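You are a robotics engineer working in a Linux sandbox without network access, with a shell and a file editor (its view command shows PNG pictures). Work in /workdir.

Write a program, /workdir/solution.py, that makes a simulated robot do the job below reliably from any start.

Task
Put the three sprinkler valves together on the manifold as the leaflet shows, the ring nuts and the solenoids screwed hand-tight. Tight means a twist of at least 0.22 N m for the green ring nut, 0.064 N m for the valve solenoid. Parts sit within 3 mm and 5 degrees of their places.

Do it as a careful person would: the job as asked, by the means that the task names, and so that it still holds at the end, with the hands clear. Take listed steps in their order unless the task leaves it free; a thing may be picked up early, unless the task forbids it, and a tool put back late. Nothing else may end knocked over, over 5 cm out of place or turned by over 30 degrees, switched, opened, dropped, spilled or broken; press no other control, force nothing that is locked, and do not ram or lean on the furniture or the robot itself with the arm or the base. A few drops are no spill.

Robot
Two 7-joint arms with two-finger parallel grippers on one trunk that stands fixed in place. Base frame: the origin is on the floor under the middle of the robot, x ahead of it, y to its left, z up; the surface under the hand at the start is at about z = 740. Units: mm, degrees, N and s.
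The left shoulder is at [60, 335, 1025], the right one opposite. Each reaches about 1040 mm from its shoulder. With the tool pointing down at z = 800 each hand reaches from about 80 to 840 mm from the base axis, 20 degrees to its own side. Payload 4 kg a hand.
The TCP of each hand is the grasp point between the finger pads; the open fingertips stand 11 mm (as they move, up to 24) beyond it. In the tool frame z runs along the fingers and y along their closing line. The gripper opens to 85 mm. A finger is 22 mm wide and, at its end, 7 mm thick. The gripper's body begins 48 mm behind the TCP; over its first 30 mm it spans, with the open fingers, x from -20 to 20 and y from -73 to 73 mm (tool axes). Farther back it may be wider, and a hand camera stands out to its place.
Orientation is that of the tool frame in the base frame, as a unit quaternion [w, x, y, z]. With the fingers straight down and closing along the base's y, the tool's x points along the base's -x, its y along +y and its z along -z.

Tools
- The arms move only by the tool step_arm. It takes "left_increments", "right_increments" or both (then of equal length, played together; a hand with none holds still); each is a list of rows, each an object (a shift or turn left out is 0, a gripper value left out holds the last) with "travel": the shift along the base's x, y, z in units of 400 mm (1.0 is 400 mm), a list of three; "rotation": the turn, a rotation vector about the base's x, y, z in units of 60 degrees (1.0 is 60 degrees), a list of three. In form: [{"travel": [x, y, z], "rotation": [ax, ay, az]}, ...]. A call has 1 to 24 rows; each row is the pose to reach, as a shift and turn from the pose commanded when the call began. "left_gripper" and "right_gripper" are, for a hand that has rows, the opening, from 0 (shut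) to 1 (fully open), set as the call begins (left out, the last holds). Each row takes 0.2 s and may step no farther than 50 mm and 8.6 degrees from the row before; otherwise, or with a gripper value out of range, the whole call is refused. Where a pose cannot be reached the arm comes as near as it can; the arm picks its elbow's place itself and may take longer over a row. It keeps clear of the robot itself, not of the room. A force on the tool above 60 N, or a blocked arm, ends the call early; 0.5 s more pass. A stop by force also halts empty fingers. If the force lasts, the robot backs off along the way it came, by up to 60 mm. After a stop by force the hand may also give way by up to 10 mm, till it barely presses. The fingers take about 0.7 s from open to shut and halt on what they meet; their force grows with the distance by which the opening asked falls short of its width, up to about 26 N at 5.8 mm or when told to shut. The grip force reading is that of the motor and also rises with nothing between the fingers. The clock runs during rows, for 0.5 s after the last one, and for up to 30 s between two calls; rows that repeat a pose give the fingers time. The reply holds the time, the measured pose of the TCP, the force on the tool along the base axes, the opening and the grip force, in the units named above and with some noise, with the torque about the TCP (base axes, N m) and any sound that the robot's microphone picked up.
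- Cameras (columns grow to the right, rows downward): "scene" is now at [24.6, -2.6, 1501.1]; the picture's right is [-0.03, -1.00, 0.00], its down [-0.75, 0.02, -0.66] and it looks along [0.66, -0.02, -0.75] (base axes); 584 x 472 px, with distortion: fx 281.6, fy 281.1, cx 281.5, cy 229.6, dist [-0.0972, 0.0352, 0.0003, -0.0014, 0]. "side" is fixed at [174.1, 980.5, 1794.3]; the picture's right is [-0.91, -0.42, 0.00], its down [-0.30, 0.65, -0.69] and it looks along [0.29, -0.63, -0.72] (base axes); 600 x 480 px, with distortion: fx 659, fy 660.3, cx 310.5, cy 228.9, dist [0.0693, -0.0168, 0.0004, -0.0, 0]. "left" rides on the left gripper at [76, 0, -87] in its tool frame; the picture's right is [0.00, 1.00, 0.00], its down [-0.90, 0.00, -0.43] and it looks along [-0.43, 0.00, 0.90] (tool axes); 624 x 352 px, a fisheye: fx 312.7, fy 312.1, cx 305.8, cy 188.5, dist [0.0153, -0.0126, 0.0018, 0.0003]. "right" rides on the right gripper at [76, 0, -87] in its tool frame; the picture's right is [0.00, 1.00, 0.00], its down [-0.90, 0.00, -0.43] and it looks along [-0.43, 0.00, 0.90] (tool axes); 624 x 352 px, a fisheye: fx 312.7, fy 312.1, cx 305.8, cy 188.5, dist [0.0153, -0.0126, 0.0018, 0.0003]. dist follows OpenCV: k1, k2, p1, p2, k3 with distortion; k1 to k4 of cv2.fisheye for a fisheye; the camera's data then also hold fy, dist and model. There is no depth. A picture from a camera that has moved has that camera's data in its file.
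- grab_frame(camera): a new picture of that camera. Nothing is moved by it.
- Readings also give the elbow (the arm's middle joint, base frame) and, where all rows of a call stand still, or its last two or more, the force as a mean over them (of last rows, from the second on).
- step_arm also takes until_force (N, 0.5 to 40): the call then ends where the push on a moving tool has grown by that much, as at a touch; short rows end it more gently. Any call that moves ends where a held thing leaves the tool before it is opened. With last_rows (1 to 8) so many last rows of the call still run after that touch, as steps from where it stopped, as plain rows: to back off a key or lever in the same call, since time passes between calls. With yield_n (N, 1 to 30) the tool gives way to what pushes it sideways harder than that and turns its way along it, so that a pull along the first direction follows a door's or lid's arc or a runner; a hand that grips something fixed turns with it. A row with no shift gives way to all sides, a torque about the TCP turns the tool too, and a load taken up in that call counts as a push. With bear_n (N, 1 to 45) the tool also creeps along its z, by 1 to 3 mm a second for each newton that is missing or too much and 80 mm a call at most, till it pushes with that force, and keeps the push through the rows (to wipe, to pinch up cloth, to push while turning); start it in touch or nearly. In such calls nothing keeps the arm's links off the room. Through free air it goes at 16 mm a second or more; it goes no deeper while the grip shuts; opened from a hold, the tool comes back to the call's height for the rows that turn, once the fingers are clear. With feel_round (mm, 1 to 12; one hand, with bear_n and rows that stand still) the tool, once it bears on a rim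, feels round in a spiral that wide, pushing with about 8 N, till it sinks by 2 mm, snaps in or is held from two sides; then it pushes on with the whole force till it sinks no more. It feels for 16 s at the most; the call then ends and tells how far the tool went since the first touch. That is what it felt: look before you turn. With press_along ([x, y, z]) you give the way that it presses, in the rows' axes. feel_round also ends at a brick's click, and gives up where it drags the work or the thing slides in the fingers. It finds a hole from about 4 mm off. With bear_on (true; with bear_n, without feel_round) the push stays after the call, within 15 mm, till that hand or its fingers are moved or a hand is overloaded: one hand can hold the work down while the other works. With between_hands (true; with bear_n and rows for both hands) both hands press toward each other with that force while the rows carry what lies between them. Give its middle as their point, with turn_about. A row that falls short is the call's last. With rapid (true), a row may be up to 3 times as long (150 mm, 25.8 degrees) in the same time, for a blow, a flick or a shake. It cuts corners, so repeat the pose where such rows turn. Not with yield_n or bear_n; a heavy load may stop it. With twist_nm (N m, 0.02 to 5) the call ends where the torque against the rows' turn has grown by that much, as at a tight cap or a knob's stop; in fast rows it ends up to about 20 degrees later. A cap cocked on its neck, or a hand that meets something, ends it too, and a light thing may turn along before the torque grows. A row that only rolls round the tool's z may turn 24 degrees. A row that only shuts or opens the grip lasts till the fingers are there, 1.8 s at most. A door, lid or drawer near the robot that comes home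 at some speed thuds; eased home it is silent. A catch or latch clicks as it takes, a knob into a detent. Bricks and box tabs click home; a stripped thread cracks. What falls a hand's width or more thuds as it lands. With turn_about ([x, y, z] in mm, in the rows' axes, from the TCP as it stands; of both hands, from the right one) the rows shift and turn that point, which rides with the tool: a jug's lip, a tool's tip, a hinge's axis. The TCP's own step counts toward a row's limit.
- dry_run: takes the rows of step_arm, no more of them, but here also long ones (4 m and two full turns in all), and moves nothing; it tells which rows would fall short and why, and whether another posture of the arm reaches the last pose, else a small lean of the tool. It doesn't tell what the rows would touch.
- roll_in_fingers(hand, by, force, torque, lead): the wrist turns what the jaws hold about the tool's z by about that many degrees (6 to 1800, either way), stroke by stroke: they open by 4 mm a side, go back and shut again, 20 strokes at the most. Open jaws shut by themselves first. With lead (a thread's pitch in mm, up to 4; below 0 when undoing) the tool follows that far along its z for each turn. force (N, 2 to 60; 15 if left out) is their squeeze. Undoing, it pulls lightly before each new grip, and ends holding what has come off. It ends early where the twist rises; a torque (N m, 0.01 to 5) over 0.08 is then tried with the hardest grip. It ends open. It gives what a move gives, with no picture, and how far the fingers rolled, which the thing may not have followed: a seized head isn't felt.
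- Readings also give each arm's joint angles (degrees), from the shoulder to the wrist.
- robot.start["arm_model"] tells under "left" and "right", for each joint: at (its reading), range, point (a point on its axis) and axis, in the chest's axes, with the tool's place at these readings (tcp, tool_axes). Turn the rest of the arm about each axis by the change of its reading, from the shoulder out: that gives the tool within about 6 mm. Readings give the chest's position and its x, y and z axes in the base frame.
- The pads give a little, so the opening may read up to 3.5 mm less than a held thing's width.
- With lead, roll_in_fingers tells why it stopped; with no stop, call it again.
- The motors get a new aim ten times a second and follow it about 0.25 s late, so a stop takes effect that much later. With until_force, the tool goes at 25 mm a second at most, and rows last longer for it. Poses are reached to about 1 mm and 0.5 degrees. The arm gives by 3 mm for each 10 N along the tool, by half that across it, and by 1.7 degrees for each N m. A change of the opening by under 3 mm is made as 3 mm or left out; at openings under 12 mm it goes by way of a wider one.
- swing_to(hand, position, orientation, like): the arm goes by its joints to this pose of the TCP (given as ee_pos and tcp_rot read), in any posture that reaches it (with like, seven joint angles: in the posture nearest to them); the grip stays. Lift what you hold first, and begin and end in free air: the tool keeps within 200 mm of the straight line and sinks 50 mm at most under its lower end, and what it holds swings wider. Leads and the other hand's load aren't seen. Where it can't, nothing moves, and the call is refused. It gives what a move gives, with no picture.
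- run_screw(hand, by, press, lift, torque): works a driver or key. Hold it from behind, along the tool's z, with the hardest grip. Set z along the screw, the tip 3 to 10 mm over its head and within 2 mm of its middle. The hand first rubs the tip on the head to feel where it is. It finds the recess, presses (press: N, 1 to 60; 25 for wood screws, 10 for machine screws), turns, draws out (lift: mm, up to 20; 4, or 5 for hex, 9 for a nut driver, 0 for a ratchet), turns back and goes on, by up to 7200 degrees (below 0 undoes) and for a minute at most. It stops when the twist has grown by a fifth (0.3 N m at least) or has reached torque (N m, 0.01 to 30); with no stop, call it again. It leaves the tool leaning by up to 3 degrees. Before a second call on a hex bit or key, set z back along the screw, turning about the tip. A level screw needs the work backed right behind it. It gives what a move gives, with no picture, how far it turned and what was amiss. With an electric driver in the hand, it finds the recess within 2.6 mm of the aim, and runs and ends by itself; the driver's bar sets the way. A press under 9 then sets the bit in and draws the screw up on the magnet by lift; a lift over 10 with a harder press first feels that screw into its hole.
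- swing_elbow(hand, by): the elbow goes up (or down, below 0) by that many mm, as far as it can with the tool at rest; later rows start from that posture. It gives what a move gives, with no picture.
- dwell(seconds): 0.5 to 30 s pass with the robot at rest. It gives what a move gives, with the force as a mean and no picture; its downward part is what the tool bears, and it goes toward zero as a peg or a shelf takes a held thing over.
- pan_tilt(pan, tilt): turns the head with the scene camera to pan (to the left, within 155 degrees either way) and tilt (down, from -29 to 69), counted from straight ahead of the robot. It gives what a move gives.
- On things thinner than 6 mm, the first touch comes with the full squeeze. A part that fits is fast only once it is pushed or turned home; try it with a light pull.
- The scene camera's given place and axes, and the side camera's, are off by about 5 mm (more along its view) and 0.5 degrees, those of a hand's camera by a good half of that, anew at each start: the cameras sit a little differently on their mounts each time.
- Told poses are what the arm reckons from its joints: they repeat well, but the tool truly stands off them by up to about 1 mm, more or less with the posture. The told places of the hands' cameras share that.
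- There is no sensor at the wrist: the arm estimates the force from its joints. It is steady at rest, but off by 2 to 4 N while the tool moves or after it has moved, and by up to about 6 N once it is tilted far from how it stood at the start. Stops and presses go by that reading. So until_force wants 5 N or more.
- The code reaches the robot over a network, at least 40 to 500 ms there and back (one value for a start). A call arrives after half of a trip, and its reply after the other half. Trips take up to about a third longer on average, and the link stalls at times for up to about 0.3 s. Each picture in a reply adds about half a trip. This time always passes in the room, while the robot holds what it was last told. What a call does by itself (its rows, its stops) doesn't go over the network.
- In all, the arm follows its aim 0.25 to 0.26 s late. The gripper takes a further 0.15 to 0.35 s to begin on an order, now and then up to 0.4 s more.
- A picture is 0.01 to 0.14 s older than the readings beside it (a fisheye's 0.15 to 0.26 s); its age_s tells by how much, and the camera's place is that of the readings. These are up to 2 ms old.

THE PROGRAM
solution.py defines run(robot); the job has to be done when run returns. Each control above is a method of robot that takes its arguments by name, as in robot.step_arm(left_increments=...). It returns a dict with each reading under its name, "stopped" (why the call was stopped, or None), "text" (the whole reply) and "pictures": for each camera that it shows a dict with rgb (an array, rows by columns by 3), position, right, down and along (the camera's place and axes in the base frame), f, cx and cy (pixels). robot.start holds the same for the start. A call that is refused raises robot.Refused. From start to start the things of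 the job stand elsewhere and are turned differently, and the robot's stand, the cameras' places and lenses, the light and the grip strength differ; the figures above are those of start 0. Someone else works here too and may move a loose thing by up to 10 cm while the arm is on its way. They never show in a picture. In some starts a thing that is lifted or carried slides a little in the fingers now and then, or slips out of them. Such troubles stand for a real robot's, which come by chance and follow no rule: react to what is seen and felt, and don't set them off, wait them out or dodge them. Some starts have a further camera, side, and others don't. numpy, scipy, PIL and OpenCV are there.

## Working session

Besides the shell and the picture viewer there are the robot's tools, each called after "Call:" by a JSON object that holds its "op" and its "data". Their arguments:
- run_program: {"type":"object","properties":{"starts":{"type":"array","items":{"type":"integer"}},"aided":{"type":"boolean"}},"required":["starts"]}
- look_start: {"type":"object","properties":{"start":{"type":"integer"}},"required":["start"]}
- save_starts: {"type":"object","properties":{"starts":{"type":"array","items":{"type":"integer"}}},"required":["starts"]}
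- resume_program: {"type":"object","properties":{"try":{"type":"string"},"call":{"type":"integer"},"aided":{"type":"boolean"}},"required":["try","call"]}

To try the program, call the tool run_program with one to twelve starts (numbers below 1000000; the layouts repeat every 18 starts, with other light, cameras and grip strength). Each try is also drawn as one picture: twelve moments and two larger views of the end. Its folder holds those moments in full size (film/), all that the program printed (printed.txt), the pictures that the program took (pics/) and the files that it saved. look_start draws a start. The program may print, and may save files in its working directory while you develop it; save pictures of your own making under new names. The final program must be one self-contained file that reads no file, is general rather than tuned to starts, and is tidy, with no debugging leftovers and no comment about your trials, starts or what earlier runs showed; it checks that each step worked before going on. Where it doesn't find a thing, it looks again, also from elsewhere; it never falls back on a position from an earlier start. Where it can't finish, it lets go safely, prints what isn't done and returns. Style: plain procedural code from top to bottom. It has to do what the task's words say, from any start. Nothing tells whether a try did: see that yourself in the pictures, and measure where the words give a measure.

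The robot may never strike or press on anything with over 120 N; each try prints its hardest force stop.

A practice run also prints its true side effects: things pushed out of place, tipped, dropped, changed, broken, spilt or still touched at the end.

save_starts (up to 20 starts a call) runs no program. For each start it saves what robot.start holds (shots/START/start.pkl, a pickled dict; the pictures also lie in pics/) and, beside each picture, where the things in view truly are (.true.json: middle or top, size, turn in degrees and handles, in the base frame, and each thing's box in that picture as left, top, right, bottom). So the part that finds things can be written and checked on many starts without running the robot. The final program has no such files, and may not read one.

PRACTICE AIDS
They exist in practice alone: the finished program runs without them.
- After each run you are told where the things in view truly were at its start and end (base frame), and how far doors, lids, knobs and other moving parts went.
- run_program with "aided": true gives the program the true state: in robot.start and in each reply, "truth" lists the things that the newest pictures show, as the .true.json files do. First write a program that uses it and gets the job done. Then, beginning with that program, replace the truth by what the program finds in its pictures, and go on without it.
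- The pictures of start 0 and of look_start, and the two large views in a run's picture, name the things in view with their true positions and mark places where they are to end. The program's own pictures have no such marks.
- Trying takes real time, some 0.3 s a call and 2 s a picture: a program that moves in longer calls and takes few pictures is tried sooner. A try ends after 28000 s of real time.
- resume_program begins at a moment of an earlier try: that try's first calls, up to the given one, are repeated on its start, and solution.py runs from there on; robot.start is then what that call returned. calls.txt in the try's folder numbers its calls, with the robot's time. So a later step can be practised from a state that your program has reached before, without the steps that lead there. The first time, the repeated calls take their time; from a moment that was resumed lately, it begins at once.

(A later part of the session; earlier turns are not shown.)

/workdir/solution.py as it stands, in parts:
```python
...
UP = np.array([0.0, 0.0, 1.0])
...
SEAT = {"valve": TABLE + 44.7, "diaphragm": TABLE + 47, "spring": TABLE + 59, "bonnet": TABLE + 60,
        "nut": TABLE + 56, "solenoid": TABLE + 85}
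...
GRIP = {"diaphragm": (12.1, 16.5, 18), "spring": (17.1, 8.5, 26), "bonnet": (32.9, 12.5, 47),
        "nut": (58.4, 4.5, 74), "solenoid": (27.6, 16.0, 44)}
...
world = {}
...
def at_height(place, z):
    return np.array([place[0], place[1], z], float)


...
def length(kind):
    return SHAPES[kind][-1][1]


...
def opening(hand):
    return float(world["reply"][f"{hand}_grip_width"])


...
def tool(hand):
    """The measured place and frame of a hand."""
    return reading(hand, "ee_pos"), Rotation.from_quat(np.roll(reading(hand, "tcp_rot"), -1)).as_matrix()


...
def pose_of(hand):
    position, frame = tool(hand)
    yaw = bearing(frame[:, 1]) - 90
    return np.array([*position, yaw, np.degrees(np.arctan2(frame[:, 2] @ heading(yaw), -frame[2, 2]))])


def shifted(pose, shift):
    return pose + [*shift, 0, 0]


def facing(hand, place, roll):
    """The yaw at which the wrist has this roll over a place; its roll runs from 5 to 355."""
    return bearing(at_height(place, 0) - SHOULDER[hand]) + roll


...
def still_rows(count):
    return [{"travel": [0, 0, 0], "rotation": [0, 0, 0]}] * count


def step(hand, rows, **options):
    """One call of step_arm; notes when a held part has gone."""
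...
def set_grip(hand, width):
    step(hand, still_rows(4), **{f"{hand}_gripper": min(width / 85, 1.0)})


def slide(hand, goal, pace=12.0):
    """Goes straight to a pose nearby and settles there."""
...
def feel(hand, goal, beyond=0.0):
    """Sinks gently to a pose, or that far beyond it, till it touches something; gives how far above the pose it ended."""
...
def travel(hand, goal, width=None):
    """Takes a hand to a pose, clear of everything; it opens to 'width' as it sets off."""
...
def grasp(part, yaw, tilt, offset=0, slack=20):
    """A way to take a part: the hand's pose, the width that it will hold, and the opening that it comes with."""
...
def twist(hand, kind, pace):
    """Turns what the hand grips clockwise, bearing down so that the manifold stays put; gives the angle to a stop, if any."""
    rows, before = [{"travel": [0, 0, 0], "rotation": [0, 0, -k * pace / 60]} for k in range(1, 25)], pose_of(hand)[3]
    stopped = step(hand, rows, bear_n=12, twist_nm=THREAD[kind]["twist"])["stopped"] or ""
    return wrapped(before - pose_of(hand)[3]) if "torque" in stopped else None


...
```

Call:
{"op": "run_program", "data": {"starts": [254,255,256,257,258,259,260,261,262,263,264,265], "aided": false}}

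```text
start 254: the program ran to its end; ended at 1857 s after 823 calls; force stops 0; side effects: none; picture: runs/048_start254/film.png
truly, at the start (base frame, mm): sprinkler manifold middle [510.0, 94.0, 773.0], turned 87.0 degrees; valve diaphragm middle [415.0, 415.0, 753.0], turned 96.0 degrees; valve spring middle [421.0, 532.0, 749.0], turned 119.0 degrees; valve bonnet middle [403.0, -203.0, 756.0], turned 70.0 degrees; valve diaphragm middle [332.0, 266.0, 753.0], turned 168.0 degrees; valve spring middle [482.0, 300.0, 749.0], turned 53.0 degrees; valve bonnet middle [375.0, -87.0, 756.0], turned 175.0 degrees; valve diaphragm middle [586.0, 436.0, 753.0], turned -168.0 degrees; valve spring middle [443.0, 315.0, 749.0], turned 84.0 degrees; valve bonnet middle [654.0, -77.0, 756.0], turned -61.0 degrees; green ring nut middle [410.0, -293.0, 749.0], turned 84.0 degrees; valve solenoid middle [400.0, 353.0, 754.0], turned -25.0 degrees; green ring nut middle [572.0, -199.0, 749.0], turned 87.0 degrees; valve solenoid middle [346.0, 173.0, 754.0], turned 61.0 degrees; green ring nut middle [698.0, -228.0, 749.0], turned -97.0 degrees; valve solenoid middle [649.0, 24.0, 754.0], turned -166.0 degrees
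truly, at the end (base frame, mm): sprinkler manifold middle [512.0, 87.0, 773.0], turned 86.0 degrees; valve diaphragm middle [533.0, 181.0, 800.0], turned 68.0 degrees; valve bonnet middle [520.0, -9.0, 816.0], turned 82.0 degrees; valve diaphragm middle [520.0, -9.0, 800.0], turned 135.0 degrees; valve spring middle [527.0, 86.0, 808.0], turned 24.0 degrees; valve bonnet middle [527.0, 87.0, 816.0], turned -155.0 degrees; valve spring middle [533.0, 180.0, 808.0], turned 70.0 degrees; valve bonnet middle [533.0, 181.0, 816.0], turned -50.0 degrees; green ring nut middle [533.0, 181.0, 805.0], turned -59.0 degrees; valve solenoid middle [527.0, 87.0, 849.0], turned 36.0 degrees; green ring nut middle [520.0, -8.0, 805.0], turned -142.0 degrees; valve solenoid middle [533.0, 181.0, 849.0], turned 38.0 degrees; green ring nut middle [527.0, 86.0, 805.0], turned 16.0 degrees; valve solenoid middle [520.0, -9.0, 849.0], turned -86.0 degrees; pipe elbow middle [900.0, -400.0, 764.0], turned -65.0 degrees; hose clip middle [870.0, -510.0, 746.0], turned -20.0 degrees
All three valves are built, and their ring nuts and solenoids are tight.

start 255: the program ran to its end; ended at 1781 s after 911 calls; force stops 0; side effects: none; picture: runs/048_start255/film.png
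truly, at the start (base frame, mm): sprinkler manifold middle [465.0, 151.0, 773.0], turned -98.0 degrees; valve diaphragm middle [544.0, 523.0, 753.0], turned -91.0 degrees; valve spring middle [599.0, 224.0, 749.0], turned 53.0 degrees; valve bonnet middle [322.0, -214.0, 756.0], turned 89.0 degrees; valve diaphragm middle [370.0, 473.0, 753.0], turned -98.0 degrees; valve spring middle [355.0, 395.0, 749.0], turned 178.0 degrees; valve bonnet middle [323.0, -325.0, 756.0], turned 84.0 degrees; valve diaphragm middle [576.0, 388.0, 753.0], turned -55.0 degrees; valve spring middle [511.0, 430.0, 749.0], turned 14.0 degrees; valve bonnet middle [520.0, -132.0, 756.0], turned -95.0 degrees; green ring nut middle [428.0, -139.0, 749.0], turned -58.0 degrees; valve solenoid middle [218.0, 304.0, 754.0], turned 34.0 degrees; green ring nut middle [302.0, -127.0, 749.0], turned -57.0 degrees; valve solenoid middle [205.0, -131.0, 754.0], turned 176.0 degrees; green ring nut middle [559.0, -247.0, 749.0], turned 146.0 degrees; valve solenoid middle [315.0, 333.0, 754.0], turned -6.0 degrees
truly, at the end (base frame, mm): sprinkler manifold middle [461.0, 154.0, 773.0], turned -100.0 degrees; valve diaphragm middle [429.0, 63.0, 800.0], turned -151.0 degrees; valve spring middle [429.0, 63.0, 808.0], turned 113.0 degrees; valve bonnet middle [446.0, 156.0, 816.0], turned 133.0 degrees; valve diaphragm middle [462.0, 250.0, 800.0], turned -145.0 degrees; valve spring middle [445.0, 156.0, 808.0], turned 148.0 degrees; valve bonnet middle [430.0, 63.0, 816.0], turned 113.0 degrees; valve diaphragm middle [445.0, 156.0, 800.0], turned -84.0 degrees; valve spring middle [461.0, 250.0, 808.0], turned -17.0 degrees; valve bonnet middle [462.0, 250.0, 816.0], turned -66.0 degrees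; green ring nut middle [446.0, 157.0, 805.0], turned 145.0 degrees; valve solenoid middle [430.0, 63.0, 849.0], turned 48.0 degrees; green ring nut middle [462.0, 250.0, 805.0], turned 158.0 degrees; valve solenoid middle [446.0, 156.0, 849.0], turned -123.0 degrees; green ring nut middle [430.0, 63.0, 805.0], turned -72.0 degrees; valve solenoid middle [462.0, 250.0, 849.0], turned 78.0 degrees
All three valves are built, and their ring nuts and solenoids are tight.

start 256: the program ran to its end; ended at 1747 s after 774 calls; force stops 0; side effects: none; picture: runs/048_start256/film.png
truly, at the start (base frame, mm): sprinkler manifold middle [530.0, 150.0, 773.0], turned -90.0 degrees; valve diaphragm middle [411.0, 351.0, 753.0], turned -89.0 degrees; valve spring middle [678.0, 221.0, 749.0], turned 70.0 degrees; valve bonnet middle [460.0, -55.0, 756.0], turned 112.0 degrees; valve diaphragm middle [600.0, 394.0, 753.0], turned 80.0 degrees; valve spring middle [328.0, 302.0, 749.0], turned 48.0 degrees; valve bonnet middle [342.0, -4.0, 756.0], turned 137.0 degrees; valve diaphragm middle [748.0, 500.0, 753.0], turned -134.0 degrees; valve spring middle [658.0, 325.0, 749.0], turned 4.0 degrees; valve bonnet middle [645.0, -42.0, 756.0], turned -176.0 degrees; green ring nut middle [337.0, -228.0, 749.0], turned -113.0 degrees; valve solenoid middle [409.0, 503.0, 754.0], turned 171.0 degrees; green ring nut middle [463.0, -251.0, 749.0], turned 140.0 degrees; valve solenoid middle [425.0, 83.0, 754.0], turned -12.0 degrees; green ring nut middle [567.0, -136.0, 749.0], turned -138.0 degrees; valve solenoid middle [474.0, -147.0, 754.0], turned -43.0 degrees
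truly, at the end (base frame, mm): sprinkler manifold middle [535.0, 156.0, 773.0], turned -90.0 degrees; valve diaphragm middle [520.0, 61.0, 800.0], turned -135.0 degrees; valve spring middle [521.0, 156.0, 808.0], turned 145.0 degrees; valve bonnet middle [521.0, 251.0, 816.0], turned 142.0 degrees; valve diaphragm middle [521.0, 250.0, 800.0], turned 66.0 degrees; valve bonnet middle [521.0, 61.0, 816.0], turned 154.0 degrees; valve diaphragm middle [521.0, 156.0, 800.0], turned -163.0 degrees; valve spring middle [521.0, 250.0, 808.0], turned 4.0 degrees; valve bonnet middle [520.0, 156.0, 816.0], turned -161.0 degrees; green ring nut middle [520.0, 156.0, 805.0], turned 107.0 degrees; valve solenoid middle [520.0, 156.0, 849.0], turned -81.0 degrees; green ring nut middle [520.0, 61.0, 805.0], turned -3.0 degrees; valve solenoid middle [521.0, 61.0, 849.0], turned -136.0 degrees; green ring nut middle [520.0, 251.0, 805.0], turned 64.0 degrees; valve solenoid middle [521.0, 251.0, 849.0], turned -134.0 degrees; pipe elbow middle [900.0, -350.0, 764.0], turned -65.0 degrees
All three valves are built, and their ring nuts and solenoids are tight.

start 257: the program ran to its end; ended at 1645 s after 752 calls; force stops 0; side effects: none; picture: runs/048_start257/film.png
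truly, at the start (base frame, mm): sprinkler manifold middle [430.0, 250.0, 773.0], turned -90.0 degrees; valve diaphragm middle [306.0, 433.0, 753.0], turned 106.0 degrees; valve spring middle [218.0, 419.0, 749.0], turned -4.0 degrees; valve bonnet middle [373.0, 47.0, 756.0], turned -5.0 degrees; valve diaphragm middle [501.0, 461.0, 753.0], turned -31.0 degrees; valve spring middle [549.0, 297.0, 749.0], turned -81.0 degrees; valve bonnet middle [592.0, 226.0, 756.0], turned 46.0 degrees; valve diaphragm middle [522.0, 571.0, 753.0], turned 38.0 degrees; valve spring middle [422.0, 434.0, 749.0], turned 85.0 degrees; valve bonnet middle [577.0, 88.0, 756.0], turned -120.0 degrees; green ring nut middle [531.0, -8.0, 749.0], turned -31.0 degrees; valve solenoid middle [362.0, 588.0, 754.0], turned 39.0 degrees; green ring nut middle [303.0, -54.0, 749.0], turned -55.0 degrees; valve solenoid middle [243.0, 177.0, 754.0], turned -50.0 degrees; green ring nut middle [421.0, -92.0, 749.0], turned -120.0 degrees; valve solenoid middle [215.0, 42.0, 754.0], turned 141.0 degrees
truly, at the end (base frame, mm): sprinkler manifold middle [434.0, 260.0, 773.0], turned -93.0 degrees; valve diaphragm middle [419.0, 261.0, 800.0], turned 75.0 degrees; valve spring middle [414.0, 166.0, 808.0], turned 3.0 degrees; valve bonnet middle [425.0, 355.0, 816.0], turned 35.0 degrees; valve diaphragm middle [425.0, 356.0, 800.0], turned -49.0 degrees; valve spring middle [425.0, 355.0, 808.0], turned -80.0 degrees; valve bonnet middle [413.0, 165.0, 816.0], turned 28.0 degrees; valve diaphragm middle [414.0, 166.0, 800.0], turned -20.0 degrees; valve spring middle [419.0, 261.0, 808.0], turned 41.0 degrees; valve bonnet middle [420.0, 261.0, 816.0], turned -106.0 degrees; green ring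 nut middle [419.0, 260.0, 805.0], turned 169.0 degrees; valve solenoid middle [425.0, 355.0, 849.0], turned 65.0 degrees; green ring nut middle [425.0, 355.0, 805.0], turned 176.0 degrees; valve solenoid middle [420.0, 261.0, 849.0], turned -72.0 degrees; green ring nut middle [413.0, 166.0, 805.0], turned 79.0 degrees; valve solenoid middle [413.0, 165.0, 849.0], turned 96.0 degrees
All three valves are built, and their ring nuts and solenoids are tight.

start 258: the program ran to its end; ended at 1840 s after 799 calls; force stops 0; side effects: none; picture: runs/048_start258/film.png
truly, at the start (base frame, mm): sprinkler manifold middle [607.0, 245.0, 773.0], turned 77.0 degrees; valve diaphragm middle [634.0, 593.0, 753.0], turned 66.0 degrees; valve spring middle [460.0, 600.0, 749.0], turned 164.0 degrees; valve bonnet middle [552.0, 4.0, 756.0], turned 92.0 degrees; valve diaphragm middle [457.0, 461.0, 753.0], turned -170.0 degrees; valve spring middle [725.0, 503.0, 749.0], turned -124.0 degrees; valve bonnet middle [646.0, 3.0, 756.0], turned -59.0 degrees; valve diaphragm middle [550.0, 487.0, 753.0], turned -99.0 degrees; valve spring middle [698.0, 461.0, 749.0], turned 39.0 degrees; valve bonnet middle [391.0, 77.0, 756.0], turned -54.0 degrees; green ring nut middle [472.0, -12.0, 749.0], turned -63.0 degrees; valve solenoid middle [380.0, 416.0, 754.0], turned 14.0 degrees; green ring nut middle [516.0, -179.0, 749.0], turned -22.0 degrees; valve solenoid middle [405.0, 579.0, 754.0], turned -46.0 degrees; green ring nut middle [620.0, -89.0, 749.0], turned 77.0 degrees; valve solenoid middle [351.0, 289.0, 754.0], turned 178.0 degrees
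truly, at the end (base frame, mm): sprinkler manifold middle [614.0, 246.0, 773.0], turned 76.0 degrees; valve diaphragm middle [652.0, 334.0, 800.0], turned 35.0 degrees; valve spring middle [629.0, 242.0, 808.0], turned 117.0 degrees; valve bonnet middle [607.0, 150.0, 816.0], turned 101.0 degrees; valve diaphragm middle [629.0, 242.0, 800.0], turned 158.0 degrees; valve spring middle [653.0, 334.0, 808.0], turned -138.0 degrees; valve bonnet middle [629.0, 242.0, 816.0], turned -46.0 degrees; valve diaphragm middle [606.0, 150.0, 800.0], turned -131.0 degrees; valve spring middle [605.0, 149.0, 808.0], turned 6.0 degrees; valve bonnet middle [652.0, 334.0, 816.0], turned -12.0 degrees; green ring nut middle [629.0, 242.0, 805.0], turned 138.0 degrees; valve solenoid middle [607.0, 150.0, 849.0], turned 47.0 degrees; green ring nut middle [652.0, 334.0, 805.0], turned -76.0 degrees; valve solenoid middle [629.0, 242.0, 849.0], turned 71.0 degrees; green ring nut middle [606.0, 150.0, 805.0], turned -97.0 degrees; valve solenoid middle [652.0, 334.0, 849.0], turned 116.0 degrees
All three valves are built, and their ring nuts and solenoids are tight.

start 259: the program ran to its end; ended at 1935 s after 898 calls; force stops 0; side effects: none; picture: runs/048_start259/film.png
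truly, at the start (base frame, mm): sprinkler manifold middle [414.0, 148.0, 773.0], turned -93.0 degrees; valve diaphragm middle [446.0, 471.0, 753.0], turned 151.0 degrees; valve spring middle [589.0, 363.0, 749.0], turned 105.0 degrees; valve bonnet middle [501.0, -60.0, 756.0], turned 30.0 degrees; valve diaphragm middle [300.0, 369.0, 753.0], turned 107.0 degrees; valve spring middle [366.0, 451.0, 749.0], turned 50.0 degrees; valve bonnet middle [443.0, -262.0, 756.0], turned 164.0 degrees; valve diaphragm middle [231.0, 309.0, 753.0], turned 143.0 degrees; valve spring middle [726.0, 436.0, 749.0], turned 40.0 degrees; valve bonnet middle [475.0, 345.0, 756.0], turned -2.0 degrees; green ring nut middle [273.0, -228.0, 749.0], turned 82.0 degrees; valve solenoid middle [551.0, 150.0, 754.0], turned 93.0 degrees; green ring nut middle [439.0, -162.0, 749.0], turned 11.0 degrees; valve solenoid middle [207.0, -153.0, 754.0], turned 133.0 degrees; green ring nut middle [607.0, -104.0, 749.0], turned 66.0 degrees; valve solenoid middle [268.0, 29.0, 754.0], turned 22.0 degrees
truly, at the end (base frame, mm): sprinkler manifold middle [417.0, 155.0, 773.0], turned -93.0 degrees; valve diaphragm middle [407.0, 251.0, 800.0], turned 105.0 degrees; valve spring middle [407.0, 251.0, 808.0], turned 90.0 degrees; valve bonnet middle [408.0, 251.0, 816.0], turned 60.0 degrees; valve spring middle [403.0, 156.0, 808.0], turned 10.0 degrees; valve bonnet middle [397.0, 61.0, 816.0], turned 176.0 degrees; valve diaphragm middle [397.0, 61.0, 800.0], turned 109.0 degrees; valve spring middle [397.0, 61.0, 808.0], turned -7.0 degrees; valve bonnet middle [402.0, 156.0, 816.0], turned -48.0 degrees; green ring nut middle [397.0, 61.0, 805.0], turned -76.0 degrees; valve solenoid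 middle [397.0, 61.0, 849.0], turned 19.0 degrees; green ring nut middle [402.0, 156.0, 805.0], turned -162.0 degrees; valve solenoid middle [402.0, 156.0, 849.0], turned 43.0 degrees; green ring nut middle [408.0, 251.0, 805.0], turned -109.0 degrees; valve solenoid middle [408.0, 251.0, 849.0], turned 180.0 degrees; pipe elbow middle [800.0, -350.0, 764.0], turned -65.0 degrees
All three valves are built, and their ring nuts and solenoids are tight.

start 260: the program ran to its end; ended at 1860 s after 813 calls; force stops 0; side effects: none; picture: runs/048_start260/film.png
truly, at the start (base frame, mm): sprinkler manifold middle [613.0, 102.0, 773.0], turned -84.0 degrees; valve diaphragm middle [685.0, 337.0, 753.0], turned 19.0 degrees; valve spring middle [474.0, 245.0, 749.0], turned 157.0 degrees; valve bonnet middle [498.0, -135.0, 756.0], turned -45.0 degrees; valve diaphragm middle [584.0, 351.0, 753.0], turned 136.0 degrees; valve spring middle [575.0, 428.0, 749.0], turned 90.0 degrees; valve bonnet middle [426.0, -232.0, 756.0], turned -121.0 degrees; valve diaphragm middle [816.0, 169.0, 753.0], turned -169.0 degrees; valve spring middle [738.0, 385.0, 749.0], turned 57.0 degrees; valve bonnet middle [660.0, -263.0, 756.0], turned 96.0 degrees; green ring nut middle [805.0, -112.0, 749.0], turned -2.0 degrees; valve solenoid middle [761.0, 168.0, 754.0], turned 6.0 degrees; green ring nut middle [775.0, 68.0, 749.0], turned 40.0 degrees; valve solenoid middle [453.0, 301.0, 754.0], turned -138.0 degrees; green ring nut middle [510.0, -315.0, 749.0], turned 179.0 degrees; valve solenoid middle [600.0, -162.0, 754.0], turned 56.0 degrees
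truly, at the end (base frame, mm): sprinkler manifold middle [615.0, 101.0, 773.0], turned -85.0 degrees; valve diaphragm middle [592.0, 195.0, 800.0], turned -1.0 degrees; valve spring middle [600.0, 100.0, 808.0], turned 157.0 degrees; valve bonnet middle [593.0, 195.0, 816.0], turned -16.0 degrees; valve diaphragm middle [600.0, 100.0, 800.0], turned 105.0 degrees; valve spring middle [607.0, 5.0, 808.0], turned 47.0 degrees; valve bonnet middle [600.0, 100.0, 816.0], turned -74.0 degrees; valve diaphragm middle [607.0, 6.0, 800.0], turned 157.0 degrees; valve spring middle [592.0, 194.0, 808.0], turned 42.0 degrees; valve bonnet middle [608.0, 5.0, 816.0], turned 96.0 degrees; green ring nut middle [608.0, 5.0, 805.0], turned 110.0 degrees; valve solenoid middle [600.0, 100.0, 849.0], turned -99.0 degrees; green ring nut middle [600.0, 100.0, 805.0], turned -148.0 degrees; valve solenoid middle [608.0, 5.0, 849.0], turned 123.0 degrees; green ring nut middle [592.0, 195.0, 805.0], turned 51.0 degrees; valve solenoid middle [593.0, 195.0, 849.0], turned -26.0 degrees
All three valves are built, and their ring nuts and solenoids are tight.

start 261: the program ran to its end; ended at 1921 s after 893 calls; force stops 0; side effects: none; picture: runs/048_start261/film.png
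truly, at the start (base frame, mm): sprinkler manifold middle [571.0, 20.0, 773.0], turned -89.0 degrees; valve diaphragm middle [509.0, 362.0, 753.0], turned 31.0 degrees; valve spring middle [643.0, 294.0, 749.0], turned -17.0 degrees; valve bonnet middle [314.0, -101.0, 756.0], turned -112.0 degrees; valve diaphragm middle [438.0, -10.0, 753.0], turned 32.0 degrees; valve spring middle [429.0, 111.0, 749.0], turned 172.0 degrees; valve bonnet middle [295.0, -384.0, 756.0], turned -122.0 degrees; valve diaphragm middle [608.0, 368.0, 753.0], turned 56.0 degrees; valve spring middle [532.0, 225.0, 749.0], turned -32.0 degrees; valve bonnet middle [633.0, -191.0, 756.0], turned 110.0 degrees; green ring nut middle [390.0, -311.0, 749.0], turned -159.0 degrees; valve solenoid middle [280.0, 265.0, 754.0], turned 45.0 degrees; green ring nut middle [477.0, -326.0, 749.0], turned 172.0 degrees; valve solenoid middle [266.0, 167.0, 754.0], turned 16.0 degrees; green ring nut middle [415.0, -121.0, 749.0], turned -54.0 degrees; valve solenoid middle [354.0, -236.0, 754.0], turned -159.0 degrees
truly, at the end (base frame, mm): sprinkler manifold middle [573.0, 16.0, 773.0], turned -90.0 degrees; valve diaphragm middle [558.0, 16.0, 800.0], turned -14.0 degrees; valve spring middle [558.0, 17.0, 808.0], turned -50.0 degrees; valve bonnet middle [557.0, 111.0, 816.0], turned -83.0 degrees; valve diaphragm middle [558.0, 111.0, 800.0], turned 42.0 degrees; valve spring middle [559.0, -78.0, 808.0], turned 159.0 degrees; valve bonnet middle [559.0, -79.0, 816.0], turned -66.0 degrees; valve diaphragm middle [559.0, -79.0, 800.0], turned 8.0 degrees; valve spring middle [558.0, 110.0, 808.0], turned -44.0 degrees; valve bonnet middle [558.0, 16.0, 816.0], turned 157.0 degrees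; green ring nut middle [559.0, -79.0, 805.0], turned 59.0 degrees; valve solenoid middle [559.0, -79.0, 849.0], turned 18.0 degrees; green ring nut middle [558.0, 16.0, 805.0], turned 9.0 degrees; valve solenoid middle [558.0, 16.0, 849.0], turned 78.0 degrees; green ring nut middle [557.0, 111.0, 805.0], turned 149.0 degrees; valve solenoid middle [557.0, 111.0, 849.0], turned -57.0 degrees
All three valves are built, and their ring nuts and solenoids are tight.

start 262: the program ran to its end; ended at 1589 s after 807 calls; force stops 0; side effects: none; picture: runs/048_start262/film.png
truly, at the start (base frame, mm): sprinkler manifold middle [499.0, 109.0, 773.0], turned -92.0 degrees; valve diaphragm middle [300.0, 178.0, 753.0], turned 156.0 degrees; valve spring middle [502.0, 479.0, 749.0], turned 47.0 degrees; valve bonnet middle [370.0, -81.0, 756.0], turned 92.0 degrees; valve diaphragm middle [346.0, 366.0, 753.0], turned 79.0 degrees; valve spring middle [552.0, 363.0, 749.0], turned 133.0 degrees; valve bonnet middle [581.0, -270.0, 756.0], turned 39.0 degrees; valve diaphragm middle [581.0, 459.0, 753.0], turned 120.0 degrees; valve spring middle [628.0, 215.0, 749.0], turned -112.0 degrees; valve bonnet middle [576.0, -130.0, 756.0], turned 33.0 degrees; green ring nut middle [366.0, -299.0, 749.0], turned 36.0 degrees; valve solenoid middle [315.0, 295.0, 754.0], turned -102.0 degrees; green ring nut middle [443.0, -165.0, 749.0], turned -116.0 degrees; valve solenoid middle [607.0, 318.0, 754.0], turned 109.0 degrees; green ring nut middle [763.0, -144.0, 749.0], turned -158.0 degrees; valve solenoid middle [300.0, 11.0, 754.0], turned 122.0 degrees
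truly, at the end (base frame, mm): sprinkler manifold middle [501.0, 114.0, 773.0], turned -92.0 degrees; valve diaphragm middle [483.0, 20.0, 800.0], turned 142.0 degrees; valve spring middle [489.0, 209.0, 808.0], turned 17.0 degrees; valve bonnet middle [489.0, 209.0, 816.0], turned 122.0 degrees; valve diaphragm middle [488.0, 209.0, 800.0], turned 50.0 degrees; valve spring middle [487.0, 114.0, 808.0], turned 105.0 degrees; valve bonnet middle [484.0, 19.0, 816.0], turned 38.0 degrees; valve diaphragm middle [486.0, 114.0, 800.0], turned 76.0 degrees; valve spring middle [483.0, 20.0, 808.0], turned -131.0 degrees; valve bonnet middle [486.0, 114.0, 816.0], turned 47.0 degrees; green ring nut middle [486.0, 114.0, 805.0], turned -122.0 degrees; valve solenoid middle [486.0, 114.0, 849.0], turned -118.0 degrees; green ring nut middle [488.0, 209.0, 805.0], turned 88.0 degrees; valve solenoid middle [484.0, 19.0, 849.0], turned 161.0 degrees; green ring nut middle [483.0, 19.0, 805.0], turned 16.0 degrees; valve solenoid middle [489.0, 209.0, 849.0], turned -179.0 degrees
All three valves are built, and their ring nuts and solenoids are tight.

start 263: the program ran to its end; ended at 1916 s after 871 calls; force stops 0; side effects: none; picture: runs/048_start263/film.png
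truly, at the start (base frame, mm): sprinkler manifold middle [635.0, 76.0, 773.0], turned -90.0 degrees; valve diaphragm middle [516.0, 374.0, 753.0], turned -128.0 degrees; valve spring middle [522.0, 145.0, 749.0], turned 71.0 degrees; valve bonnet middle [497.0, -120.0, 756.0], turned 64.0 degrees; valve diaphragm middle [871.0, 364.0, 753.0], turned -5.0 degrees; valve spring middle [641.0, 284.0, 749.0], turned -156.0 degrees; valve bonnet middle [579.0, -161.0, 756.0], turned -50.0 degrees; valve diaphragm middle [595.0, 487.0, 753.0], turned 79.0 degrees; valve spring middle [763.0, 174.0, 749.0], turned 82.0 degrees; valve bonnet middle [760.0, -152.0, 756.0], turned 158.0 degrees; green ring nut middle [454.0, -210.0, 749.0], turned 19.0 degrees; valve solenoid middle [455.0, 368.0, 754.0], turned 12.0 degrees; green ring nut middle [495.0, -346.0, 749.0], turned 15.0 degrees; valve solenoid middle [550.0, 292.0, 754.0], turned 180.0 degrees; green ring nut middle [593.0, -269.0, 749.0], turned 72.0 degrees; valve solenoid middle [762.0, -43.0, 754.0], turned -92.0 degrees
truly, at the end (base frame, mm): sprinkler manifold middle [637.0, 78.0, 773.0], turned -90.0 degrees; valve diaphragm middle [623.0, 173.0, 800.0], turned -158.0 degrees; valve spring middle [623.0, 77.0, 808.0], turned 71.0 degrees; valve bonnet middle [623.0, 173.0, 816.0], turned 95.0 degrees; valve diaphragm middle [621.0, -17.0, 800.0], turned -36.0 degrees; valve spring middle [622.0, 173.0, 808.0], turned 178.0 degrees; valve bonnet middle [622.0, 78.0, 816.0], turned -18.0 degrees; valve diaphragm middle [622.0, 78.0, 800.0], turned 37.0 degrees; valve spring middle [621.0, -16.0, 808.0], turned 52.0 degrees; valve bonnet middle [621.0, -17.0, 816.0], turned 172.0 degrees; green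 ring nut middle [623.0, 173.0, 805.0], turned -117.0 degrees; valve solenoid middle [623.0, 173.0, 849.0], turned 55.0 degrees; green ring nut middle [622.0, 78.0, 805.0], turned 134.0 degrees; valve solenoid middle [622.0, 78.0, 849.0], turned 114.0 degrees; green ring nut middle [621.0, -17.0, 805.0], turned 169.0 degrees; valve solenoid middle [621.0, -17.0, 849.0], turned 108.0 degrees
All three valves are built, and their ring nuts and solenoids are tight.

start 264: the program ran to its end; ended at 1656 s after 820 calls; force stops 0; side effects: none; picture: runs/048_start264/film.png
truly, at the start (base frame, mm): sprinkler manifold middle [580.0, 200.0, 773.0], turned -90.0 degrees; valve diaphragm middle [859.0, 416.0, 753.0], turned 136.0 degrees; valve spring middle [585.0, 434.0, 749.0], turned -111.0 degrees; valve bonnet middle [672.0, -23.0, 756.0], turned -80.0 degrees; valve diaphragm middle [551.0, 608.0, 753.0], turned 9.0 degrees; valve spring middle [446.0, 487.0, 749.0], turned 178.0 degrees; valve bonnet middle [454.0, -155.0, 756.0], turned 114.0 degrees; valve diaphragm middle [739.0, 82.0, 753.0], turned -8.0 degrees; valve spring middle [687.0, 130.0, 749.0], turned -98.0 degrees; valve bonnet middle [662.0, -150.0, 756.0], turned -108.0 degrees; green ring nut middle [563.0, -151.0, 749.0], turned -86.0 degrees; valve solenoid middle [691.0, 346.0, 754.0], turned -75.0 degrees; green ring nut middle [548.0, -49.0, 749.0], turned -172.0 degrees; valve solenoid middle [453.0, -2.0, 754.0], turned -130.0 degrees; green ring nut middle [348.0, -81.0, 749.0], turned -166.0 degrees; valve solenoid middle [365.0, 19.0, 754.0], turned -60.0 degrees
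truly, at the end (base frame, mm): sprinkler manifold middle [593.0, 198.0, 773.0], turned -90.0 degrees; valve diaphragm middle [579.0, 103.0, 800.0], turned 102.0 degrees; valve spring middle [577.0, 293.0, 808.0], turned -134.0 degrees; valve bonnet middle [578.0, 198.0, 816.0], turned -61.0 degrees; valve diaphragm middle [577.0, 293.0, 800.0], turned -21.0 degrees; valve spring middle [578.0, 198.0, 808.0], turned 133.0 degrees; valve bonnet middle [577.0, 293.0, 816.0], turned 159.0 degrees; valve diaphragm middle [578.0, 198.0, 800.0], turned -5.0 degrees; valve spring middle [579.0, 103.0, 808.0], turned -126.0 degrees; valve bonnet middle [578.0, 103.0, 816.0], turned -80.0 degrees; green ring nut middle [578.0, 198.0, 805.0], turned 27.0 degrees; valve solenoid middle [578.0, 103.0, 849.0], turned 13.0 degrees; green ring nut middle [577.0, 293.0, 805.0], turned 30.0 degrees; valve solenoid middle [578.0, 198.0, 849.0], turned -72.0 degrees; green ring nut middle [578.0, 103.0, 805.0], turned 53.0 degrees; valve solenoid middle [577.0, 293.0, 849.0], turned -111.0 degrees
All three valves are built, and their ring nuts and solenoids are tight.

start 265: the program ran to its end; ended at 1593 s after 766 calls; force stops 0; side effects: none; picture: runs/048_start265/film.png
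truly, at the start (base frame, mm): sprinkler manifold middle [530.0, 200.0, 773.0], turned -90.0 degrees; valve diaphragm middle [557.0, 425.0, 753.0], turned -44.0 degrees; valve spring middle [657.0, 234.0, 749.0], turned -8.0 degrees; valve bonnet middle [339.0, 59.0, 756.0], turned -162.0 degrees; valve diaphragm middle [391.0, 354.0, 753.0], turned 26.0 degrees; valve spring middle [753.0, 406.0, 749.0], turned -128.0 degrees; valve bonnet middle [601.0, -31.0, 756.0], turned -161.0 degrees; valve diaphragm middle [506.0, 584.0, 753.0], turned 91.0 degrees; valve spring middle [432.0, 428.0, 749.0], turned -160.0 degrees; valve bonnet middle [644.0, -169.0, 756.0], turned 26.0 degrees; green ring nut middle [456.0, -6.0, 749.0], turned -118.0 degrees; valve solenoid middle [427.0, 485.0, 754.0], turned -105.0 degrees; green ring nut middle [472.0, -119.0, 749.0], turned 40.0 degrees; valve solenoid middle [420.0, 174.0, 754.0], turned 95.0 degrees; green ring nut middle [358.0, -64.0, 749.0], turned 80.0 degrees; valve solenoid middle [357.0, -144.0, 754.0], turned 122.0 degrees
truly, at the end (base frame, mm): sprinkler manifold middle [537.0, 201.0, 773.0], turned -91.0 degrees; valve diaphragm middle [523.0, 295.0, 800.0], turned -60.0 degrees; valve spring middle [524.0, 295.0, 808.0], turned -8.0 degrees; valve bonnet middle [522.0, 201.0, 816.0], turned -132.0 degrees; valve diaphragm middle [521.0, 106.0, 800.0], turned -1.0 degrees; valve spring middle [522.0, 106.0, 808.0], turned 125.0 degrees; valve bonnet middle [524.0, 296.0, 816.0], turned -132.0 degrees; valve diaphragm middle [523.0, 201.0, 800.0], turned 47.0 degrees; valve spring middle [523.0, 200.0, 808.0], turned 171.0 degrees; valve bonnet middle [521.0, 106.0, 816.0], turned 56.0 degrees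; green ring nut middle [521.0, 106.0, 805.0], turned -13.0 degrees; valve solenoid middle [522.0, 201.0, 849.0], turned -62.0 degrees; green ring nut middle [523.0, 296.0, 805.0], turned -102.0 degrees; valve solenoid middle [521.0, 106.0, 849.0], turned 147.0 degrees; green ring nut middle [522.0, 201.0, 805.0], turned -76.0 degrees; valve solenoid middle [524.0, 296.0, 849.0], turned 76.0 degrees
All three valves are built, and their ring nuts and solenoids are tight.
```

```bash
cd /workdir && cmp solution.py dev/final_048.py && cmp solution.py runs/048_start254/solution.py && echo same; for r in runs/048_*; do echo $r $(tail -1 $r/calls.txt); done
cat > dev/endtest.py <<'EOF'

ENDS = {1857: [(527, 87), (533, 181), (520, -9)], 1781: [(430, 63), (446, 156), (462, 250)], 1747: [(520, 156), (521, 61), (521, 251)],
        1645: [(425, 355), (420, 261), (413, 165)], 1840: [(607, 150), (629, 242), (652, 334)], 1935: [(397, 61), (402, 156), (408, 251)],
        1860: [(600, 100), (608, 5), (593, 195)], 1921: [(559, -79), (558, 16), (557, 111)], 1589: [(486, 114), (484, 19), (489, 209)],
        1916: [(623, 173), (622, 78), (621, -17)], 1656: [(578, 103), (578, 198), (577, 293)], 1593: [(522, 201), (521, 106), (524, 296)]}


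def run(robot):
    world.update({"robot": robot, "reply": robot.start, "held": None})
    places, hand = ENDS[min(ENDS, key=lambda t: abs(t - robot.start["clock"]))], "left"
    for kind, up in (("solenoid", 0), ("nut", 3)):
        out = []
        for place in places:
            part = {"kind": kind, "at": at_height(place, SEAT[kind] + length(kind) / 2 + up), "axis": UP}
            pose = grasp(part, facing(hand, part["at"], 200), 0)["pose"]
            if tool(hand)[0][2] > 1000:
                travel(hand, np.array([*at_height(place, 1040), *pose[3:]]), GRIP[kind][2])
            set_grip(hand, GRIP[kind][2])
            slide(hand, np.array([*at_height(place, 925), *pose[3:]]), 20)
            slide(hand, shifted(pose, 20 * UP), 20)
            short = feel(hand, pose)
            set_grip(hand, 0)
            width = opening(hand)
            step(hand, still_rows(4), bear_n=12)
            gains = [twist(hand, kind, 0.6) for _ in range(3)]
            if kind == "solenoid":
                step(hand, [{"travel": [0, 0, 0], "rotation": [0, 0, -k / 60]} for k in range(1, 16)], bear_n=12)
            out.append(f"w{width:.0f} s{short:.0f} " + ",".join("free" if g is None else f"{g:.1f}" for g in gains))
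            set_grip(hand, GRIP[kind][2])
            slide(hand, np.array([*at_height(tool(hand)[0], 925), *pose_of(hand)[3:]]), 20)
        print(kind, " | ".join(out))
EOF
cat dev/final_048.py dev/endtest.py > solution.py
```

```text
same
runs/048_start254 823 1857.3 s step_arm
runs/048_start255 911 1780.4 s step_arm
runs/048_start256 774 1747.3 s step_arm
runs/048_start257 752 1644.9 s step_arm
runs/048_start258 799 1839.9 s step_arm
runs/048_start259 898 1934.5 s step_arm
runs/048_start260 813 1859.8 s step_arm
runs/048_start261 893 1921.3 s step_arm
runs/048_start262 807 1589.2 s step_arm
runs/048_start263 871 1915.9 s step_arm
runs/048_start264 820 1655.7 s step_arm
runs/048_start265 766 1593.0 s step_arm
```

```bash
cd /workdir && cp dev/final_048.py solution.py && cmp solution.py runs/048_start254/solution.py && echo same; wc -l solution.py; cat dev/endtest.py
```

```text
same
1621 solution.py

ENDS = {1857: [(527, 87), (533, 181), (520, -9)], 1781: [(430, 63), (446, 156), (462, 250)], 1747: [(520, 156), (521, 61), (521, 251)],
        1645: [(425, 355), (420, 261), (413, 165)], 1840: [(607, 150), (629, 242), (652, 334)], 1935: [(397, 61), (402, 156), (408, 251)],
        1860: [(600, 100), (608, 5), (593, 195)], 1921: [(559, -79), (558, 16), (557, 111)], 1589: [(486, 114), (484, 19), (489, 209)],
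        1916: [(623, 173), (622, 78), (621, -17)], 1656: [(578, 103), (578, 198), (577, 293)], 1593: [(522, 201), (521, 106), (524, 296)]}


def run(robot):
    world.update({"robot": robot, "reply": robot.start, "held": None})
    places, hand = ENDS[min(ENDS, key=lambda t: abs(t - robot.start["clock"]))], "left"
    for kind, up in (("solenoid", 0), ("nut", 3)):
        out = []
        for place in places:
            part = {"kind": kind, "at": at_height(place, SEAT[kind] + length(kind) / 2 + up), "axis": UP}
            pose = grasp(part, facing(hand, part["at"], 200), 0)["pose"]
            if tool(hand)[0][2] > 1000:
                travel(hand, np.array([*at_height(place, 1040), *pose[3:]]), GRIP[kind][2])
            set_grip(hand, GRIP[kind][2])
            slide(hand, np.array([*at_height(place, 925), *pose[3:]]), 20)
            slide(hand, shifted(pose, 20 * UP), 20)
            short = feel(hand, pose)
            set_grip(hand, 0)
            width = opening(hand)
            step(hand, still_rows(4), bear_n=12)
            gains = [twist(hand, kind, 0.6) for _ in range(3)]
            if kind == "solenoid":
                step(hand, [{"travel": [0, 0, 0], "rotation": [0, 0, -k / 60]} for k in range(1, 16)], bear_n=12)
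            out.append(f"w{width:.0f} s{short:.0f} " + ",".join("free" if g is None else f"{g:.1f}" for g in gains))
            set_grip(hand, GRIP[kind][2])
            slide(hand, np.array([*at_height(tool(hand)[0], 925), *pose_of(hand)[3:]]), 20)
        print(kind, " | ".join(out))
```

```bash
cd /workdir && cat dev/final_048.py dev/endtest.py > solution.py && python3 -c "import ast;ast.parse(open('solution.py').read())"
```

```text
(no output)
```

Call:
{"op": "resume_program", "data": {"try": "048_start257", "call": 752}}

```text
start 257: the program ran to its end; ended at 1784 s after 72 calls; force stops 0; side effects: none; picture: runs/049_start257/film.png
truly, at the start (base frame, mm): sprinkler manifold middle [430.0, 250.0, 773.0], turned -90.0 degrees; valve diaphragm middle [306.0, 433.0, 753.0], turned 106.0 degrees; valve spring middle [218.0, 419.0, 749.0], turned -4.0 degrees; valve bonnet middle [373.0, 47.0, 756.0], turned -5.0 degrees; valve diaphragm middle [501.0, 461.0, 753.0], turned -31.0 degrees; valve spring middle [549.0, 297.0, 749.0], turned -81.0 degrees; valve bonnet middle [592.0, 226.0, 756.0], turned 46.0 degrees; valve diaphragm middle [522.0, 571.0, 753.0], turned 38.0 degrees; valve spring middle [422.0, 434.0, 749.0], turned 85.0 degrees; valve bonnet middle [577.0, 88.0, 756.0], turned -120.0 degrees; green ring nut middle [531.0, -8.0, 749.0], turned -31.0 degrees; valve solenoid middle [362.0, 588.0, 754.0], turned 39.0 degrees; green ring nut middle [303.0, -54.0, 749.0], turned -55.0 degrees; valve solenoid middle [243.0, 177.0, 754.0], turned -50.0 degrees; green ring nut middle [421.0, -92.0, 749.0], turned -120.0 degrees; valve solenoid middle [215.0, 42.0, 754.0], turned 141.0 degrees
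truly, at the end (base frame, mm): sprinkler manifold middle [435.0, 258.0, 773.0], turned -94.0 degrees; valve diaphragm middle [420.0, 259.0, 800.0], turned 74.0 degrees; valve spring middle [414.0, 164.0, 808.0], turned 2.0 degrees; valve bonnet middle [428.0, 354.0, 816.0], turned 33.0 degrees; valve diaphragm middle [427.0, 354.0, 800.0], turned -50.0 degrees; valve spring middle [427.0, 353.0, 808.0], turned -81.0 degrees; valve bonnet middle [413.0, 164.0, 816.0], turned 27.0 degrees; valve diaphragm middle [414.0, 164.0, 800.0], turned -21.0 degrees; valve spring middle [420.0, 259.0, 808.0], turned 41.0 degrees; valve bonnet middle [421.0, 259.0, 816.0], turned -107.0 degrees; green ring nut middle [420.0, 259.0, 805.0], turned 168.0 degrees; valve solenoid middle [428.0, 354.0, 849.0], turned 64.0 degrees; green ring nut middle [427.0, 354.0, 805.0], turned 175.0 degrees; valve solenoid middle [421.0, 259.0, 849.0], turned -74.0 degrees; green ring nut middle [413.0, 164.0, 805.0], turned 77.0 degrees; valve solenoid middle [413.0, 164.0, 849.0], turned 95.0 degrees
solenoid w28 s-0 0.1,0.1,0.1 | w28 s-0 0.1,0.1,0.2 | w27 s-0 0.1,0.1,0.1
nut w59 s1 0.2,0.0,0.7 | w59 s1 0.3,0.2,0.2 | w59 s1 -0.1,0.3,0.0
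```

```bash
cd /workdir; cat runs/049_start257/printed.txt
```

```text
solenoid w28 s-0 0.1,0.1,0.1 | w28 s-0 0.1,0.1,0.2 | w27 s-0 0.1,0.1,0.1
nut w59 s1 0.2,0.0,0.7 | w59 s1 0.3,0.2,0.2 | w59 s1 -0.1,0.3,0.0
```

Call:
{"op": "resume_program", "data": {"try": "048_start254", "call": 823}}

```text
start 254: the program ran to its end; ended at 2010 s after 74 calls; force stops 0; side effects: none; picture: runs/050_start254/film.png
truly, at the start (base frame, mm): sprinkler manifold middle [510.0, 94.0, 773.0], turned 87.0 degrees; valve diaphragm middle [415.0, 415.0, 753.0], turned 96.0 degrees; valve spring middle [421.0, 532.0, 749.0], turned 119.0 degrees; valve bonnet middle [403.0, -203.0, 756.0], turned 70.0 degrees; valve diaphragm middle [332.0, 266.0, 753.0], turned 168.0 degrees; valve spring middle [482.0, 300.0, 749.0], turned 53.0 degrees; valve bonnet middle [375.0, -87.0, 756.0], turned 175.0 degrees; valve diaphragm middle [586.0, 436.0, 753.0], turned -168.0 degrees; valve spring middle [443.0, 315.0, 749.0], turned 84.0 degrees; valve bonnet middle [654.0, -77.0, 756.0], turned -61.0 degrees; green ring nut middle [410.0, -293.0, 749.0], turned 84.0 degrees; valve solenoid middle [400.0, 353.0, 754.0], turned -25.0 degrees; green ring nut middle [572.0, -199.0, 749.0], turned 87.0 degrees; valve solenoid middle [346.0, 173.0, 754.0], turned 61.0 degrees; green ring nut middle [698.0, -228.0, 749.0], turned -97.0 degrees; valve solenoid middle [649.0, 24.0, 754.0], turned -166.0 degrees
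truly, at the end (base frame, mm): sprinkler manifold middle [513.0, 88.0, 773.0], turned 86.0 degrees; valve diaphragm middle [534.0, 181.0, 800.0], turned 68.0 degrees; valve spring middle [521.0, -9.0, 808.0], turned 46.0 degrees; valve bonnet middle [521.0, -9.0, 816.0], turned 81.0 degrees; valve diaphragm middle [521.0, -9.0, 800.0], turned 135.0 degrees; valve spring middle [528.0, 86.0, 808.0], turned 24.0 degrees; valve bonnet middle [528.0, 87.0, 816.0], turned -155.0 degrees; valve diaphragm middle [528.0, 87.0, 800.0], turned 147.0 degrees; valve spring middle [535.0, 180.0, 808.0], turned 70.0 degrees; valve bonnet middle [535.0, 181.0, 816.0], turned -50.0 degrees; green ring nut middle [534.0, 181.0, 805.0], turned -60.0 degrees; valve solenoid middle [528.0, 87.0, 849.0], turned 35.0 degrees; green ring nut middle [521.0, -8.0, 805.0], turned -143.0 degrees; valve solenoid middle [535.0, 181.0, 849.0], turned 37.0 degrees; green ring nut middle [528.0, 86.0, 805.0], turned 16.0 degrees; valve solenoid middle [521.0, -9.0, 849.0], turned -86.0 degrees
solenoid w28 s0 0.5,0.2,0.6 | w28 s-0 0.6,0.2,0.1 | w28 s-0 0.5,0.2,0.2
nut w59 s1 0.5,0.6,0.2 | w58 s1 1.0,1.0,0.7 | w58 s1 0.2,0.1,1.4
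```

Call:
{"op": "resume_program", "data": {"try": "048_start256", "call": 774}}

```text
start 256: the program ran to its end; ended at 1906 s after 74 calls; force stops 0; side effects: none; picture: runs/051_start256/film.png
truly, at the start (base frame, mm): sprinkler manifold middle [530.0, 150.0, 773.0], turned -90.0 degrees; valve diaphragm middle [411.0, 351.0, 753.0], turned -89.0 degrees; valve spring middle [678.0, 221.0, 749.0], turned 70.0 degrees; valve bonnet middle [460.0, -55.0, 756.0], turned 112.0 degrees; valve diaphragm middle [600.0, 394.0, 753.0], turned 80.0 degrees; valve spring middle [328.0, 302.0, 749.0], turned 48.0 degrees; valve bonnet middle [342.0, -4.0, 756.0], turned 137.0 degrees; valve diaphragm middle [748.0, 500.0, 753.0], turned -134.0 degrees; valve spring middle [658.0, 325.0, 749.0], turned 4.0 degrees; valve bonnet middle [645.0, -42.0, 756.0], turned -176.0 degrees; green ring nut middle [337.0, -228.0, 749.0], turned -113.0 degrees; valve solenoid middle [409.0, 503.0, 754.0], turned 171.0 degrees; green ring nut middle [463.0, -251.0, 749.0], turned 140.0 degrees; valve solenoid middle [425.0, 83.0, 754.0], turned -12.0 degrees; green ring nut middle [567.0, -136.0, 749.0], turned -138.0 degrees; valve solenoid middle [474.0, -147.0, 754.0], turned -43.0 degrees
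truly, at the end (base frame, mm): sprinkler manifold middle [525.0, 154.0, 773.0], turned -99.0 degrees; valve diaphragm middle [496.0, 62.0, 800.0], turned -143.0 degrees; valve spring middle [511.0, 156.0, 808.0], turned 137.0 degrees; valve bonnet middle [524.0, 251.0, 816.0], turned 133.0 degrees; valve diaphragm middle [524.0, 250.0, 800.0], turned 57.0 degrees; valve spring middle [496.0, 62.0, 808.0], turned 28.0 degrees; valve bonnet middle [496.0, 62.0, 816.0], turned 145.0 degrees; valve diaphragm middle [510.0, 156.0, 800.0], turned -172.0 degrees; valve spring middle [525.0, 250.0, 808.0], turned -5.0 degrees; valve bonnet middle [510.0, 157.0, 816.0], turned -170.0 degrees; green ring nut middle [510.0, 157.0, 805.0], turned 96.0 degrees; valve solenoid middle [510.0, 157.0, 849.0], turned -91.0 degrees; green ring nut middle [495.0, 63.0, 805.0], turned -11.0 degrees; valve solenoid middle [496.0, 62.0, 849.0], turned -145.0 degrees; green ring nut middle [524.0, 251.0, 805.0], turned 53.0 degrees; valve solenoid middle [524.0, 251.0, 849.0], turned -143.0 degrees
solenoid w27 s1 0.1,0.1,0.0 | w28 s0 0.1,0.1,0.1 | w28 s0 0.1,0.0,0.0
nut w59 s1 0.1,0.3,0.1 | w58 s1 0.5,0.3,0.5 | w58 s1 0.5,0.6,free
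```

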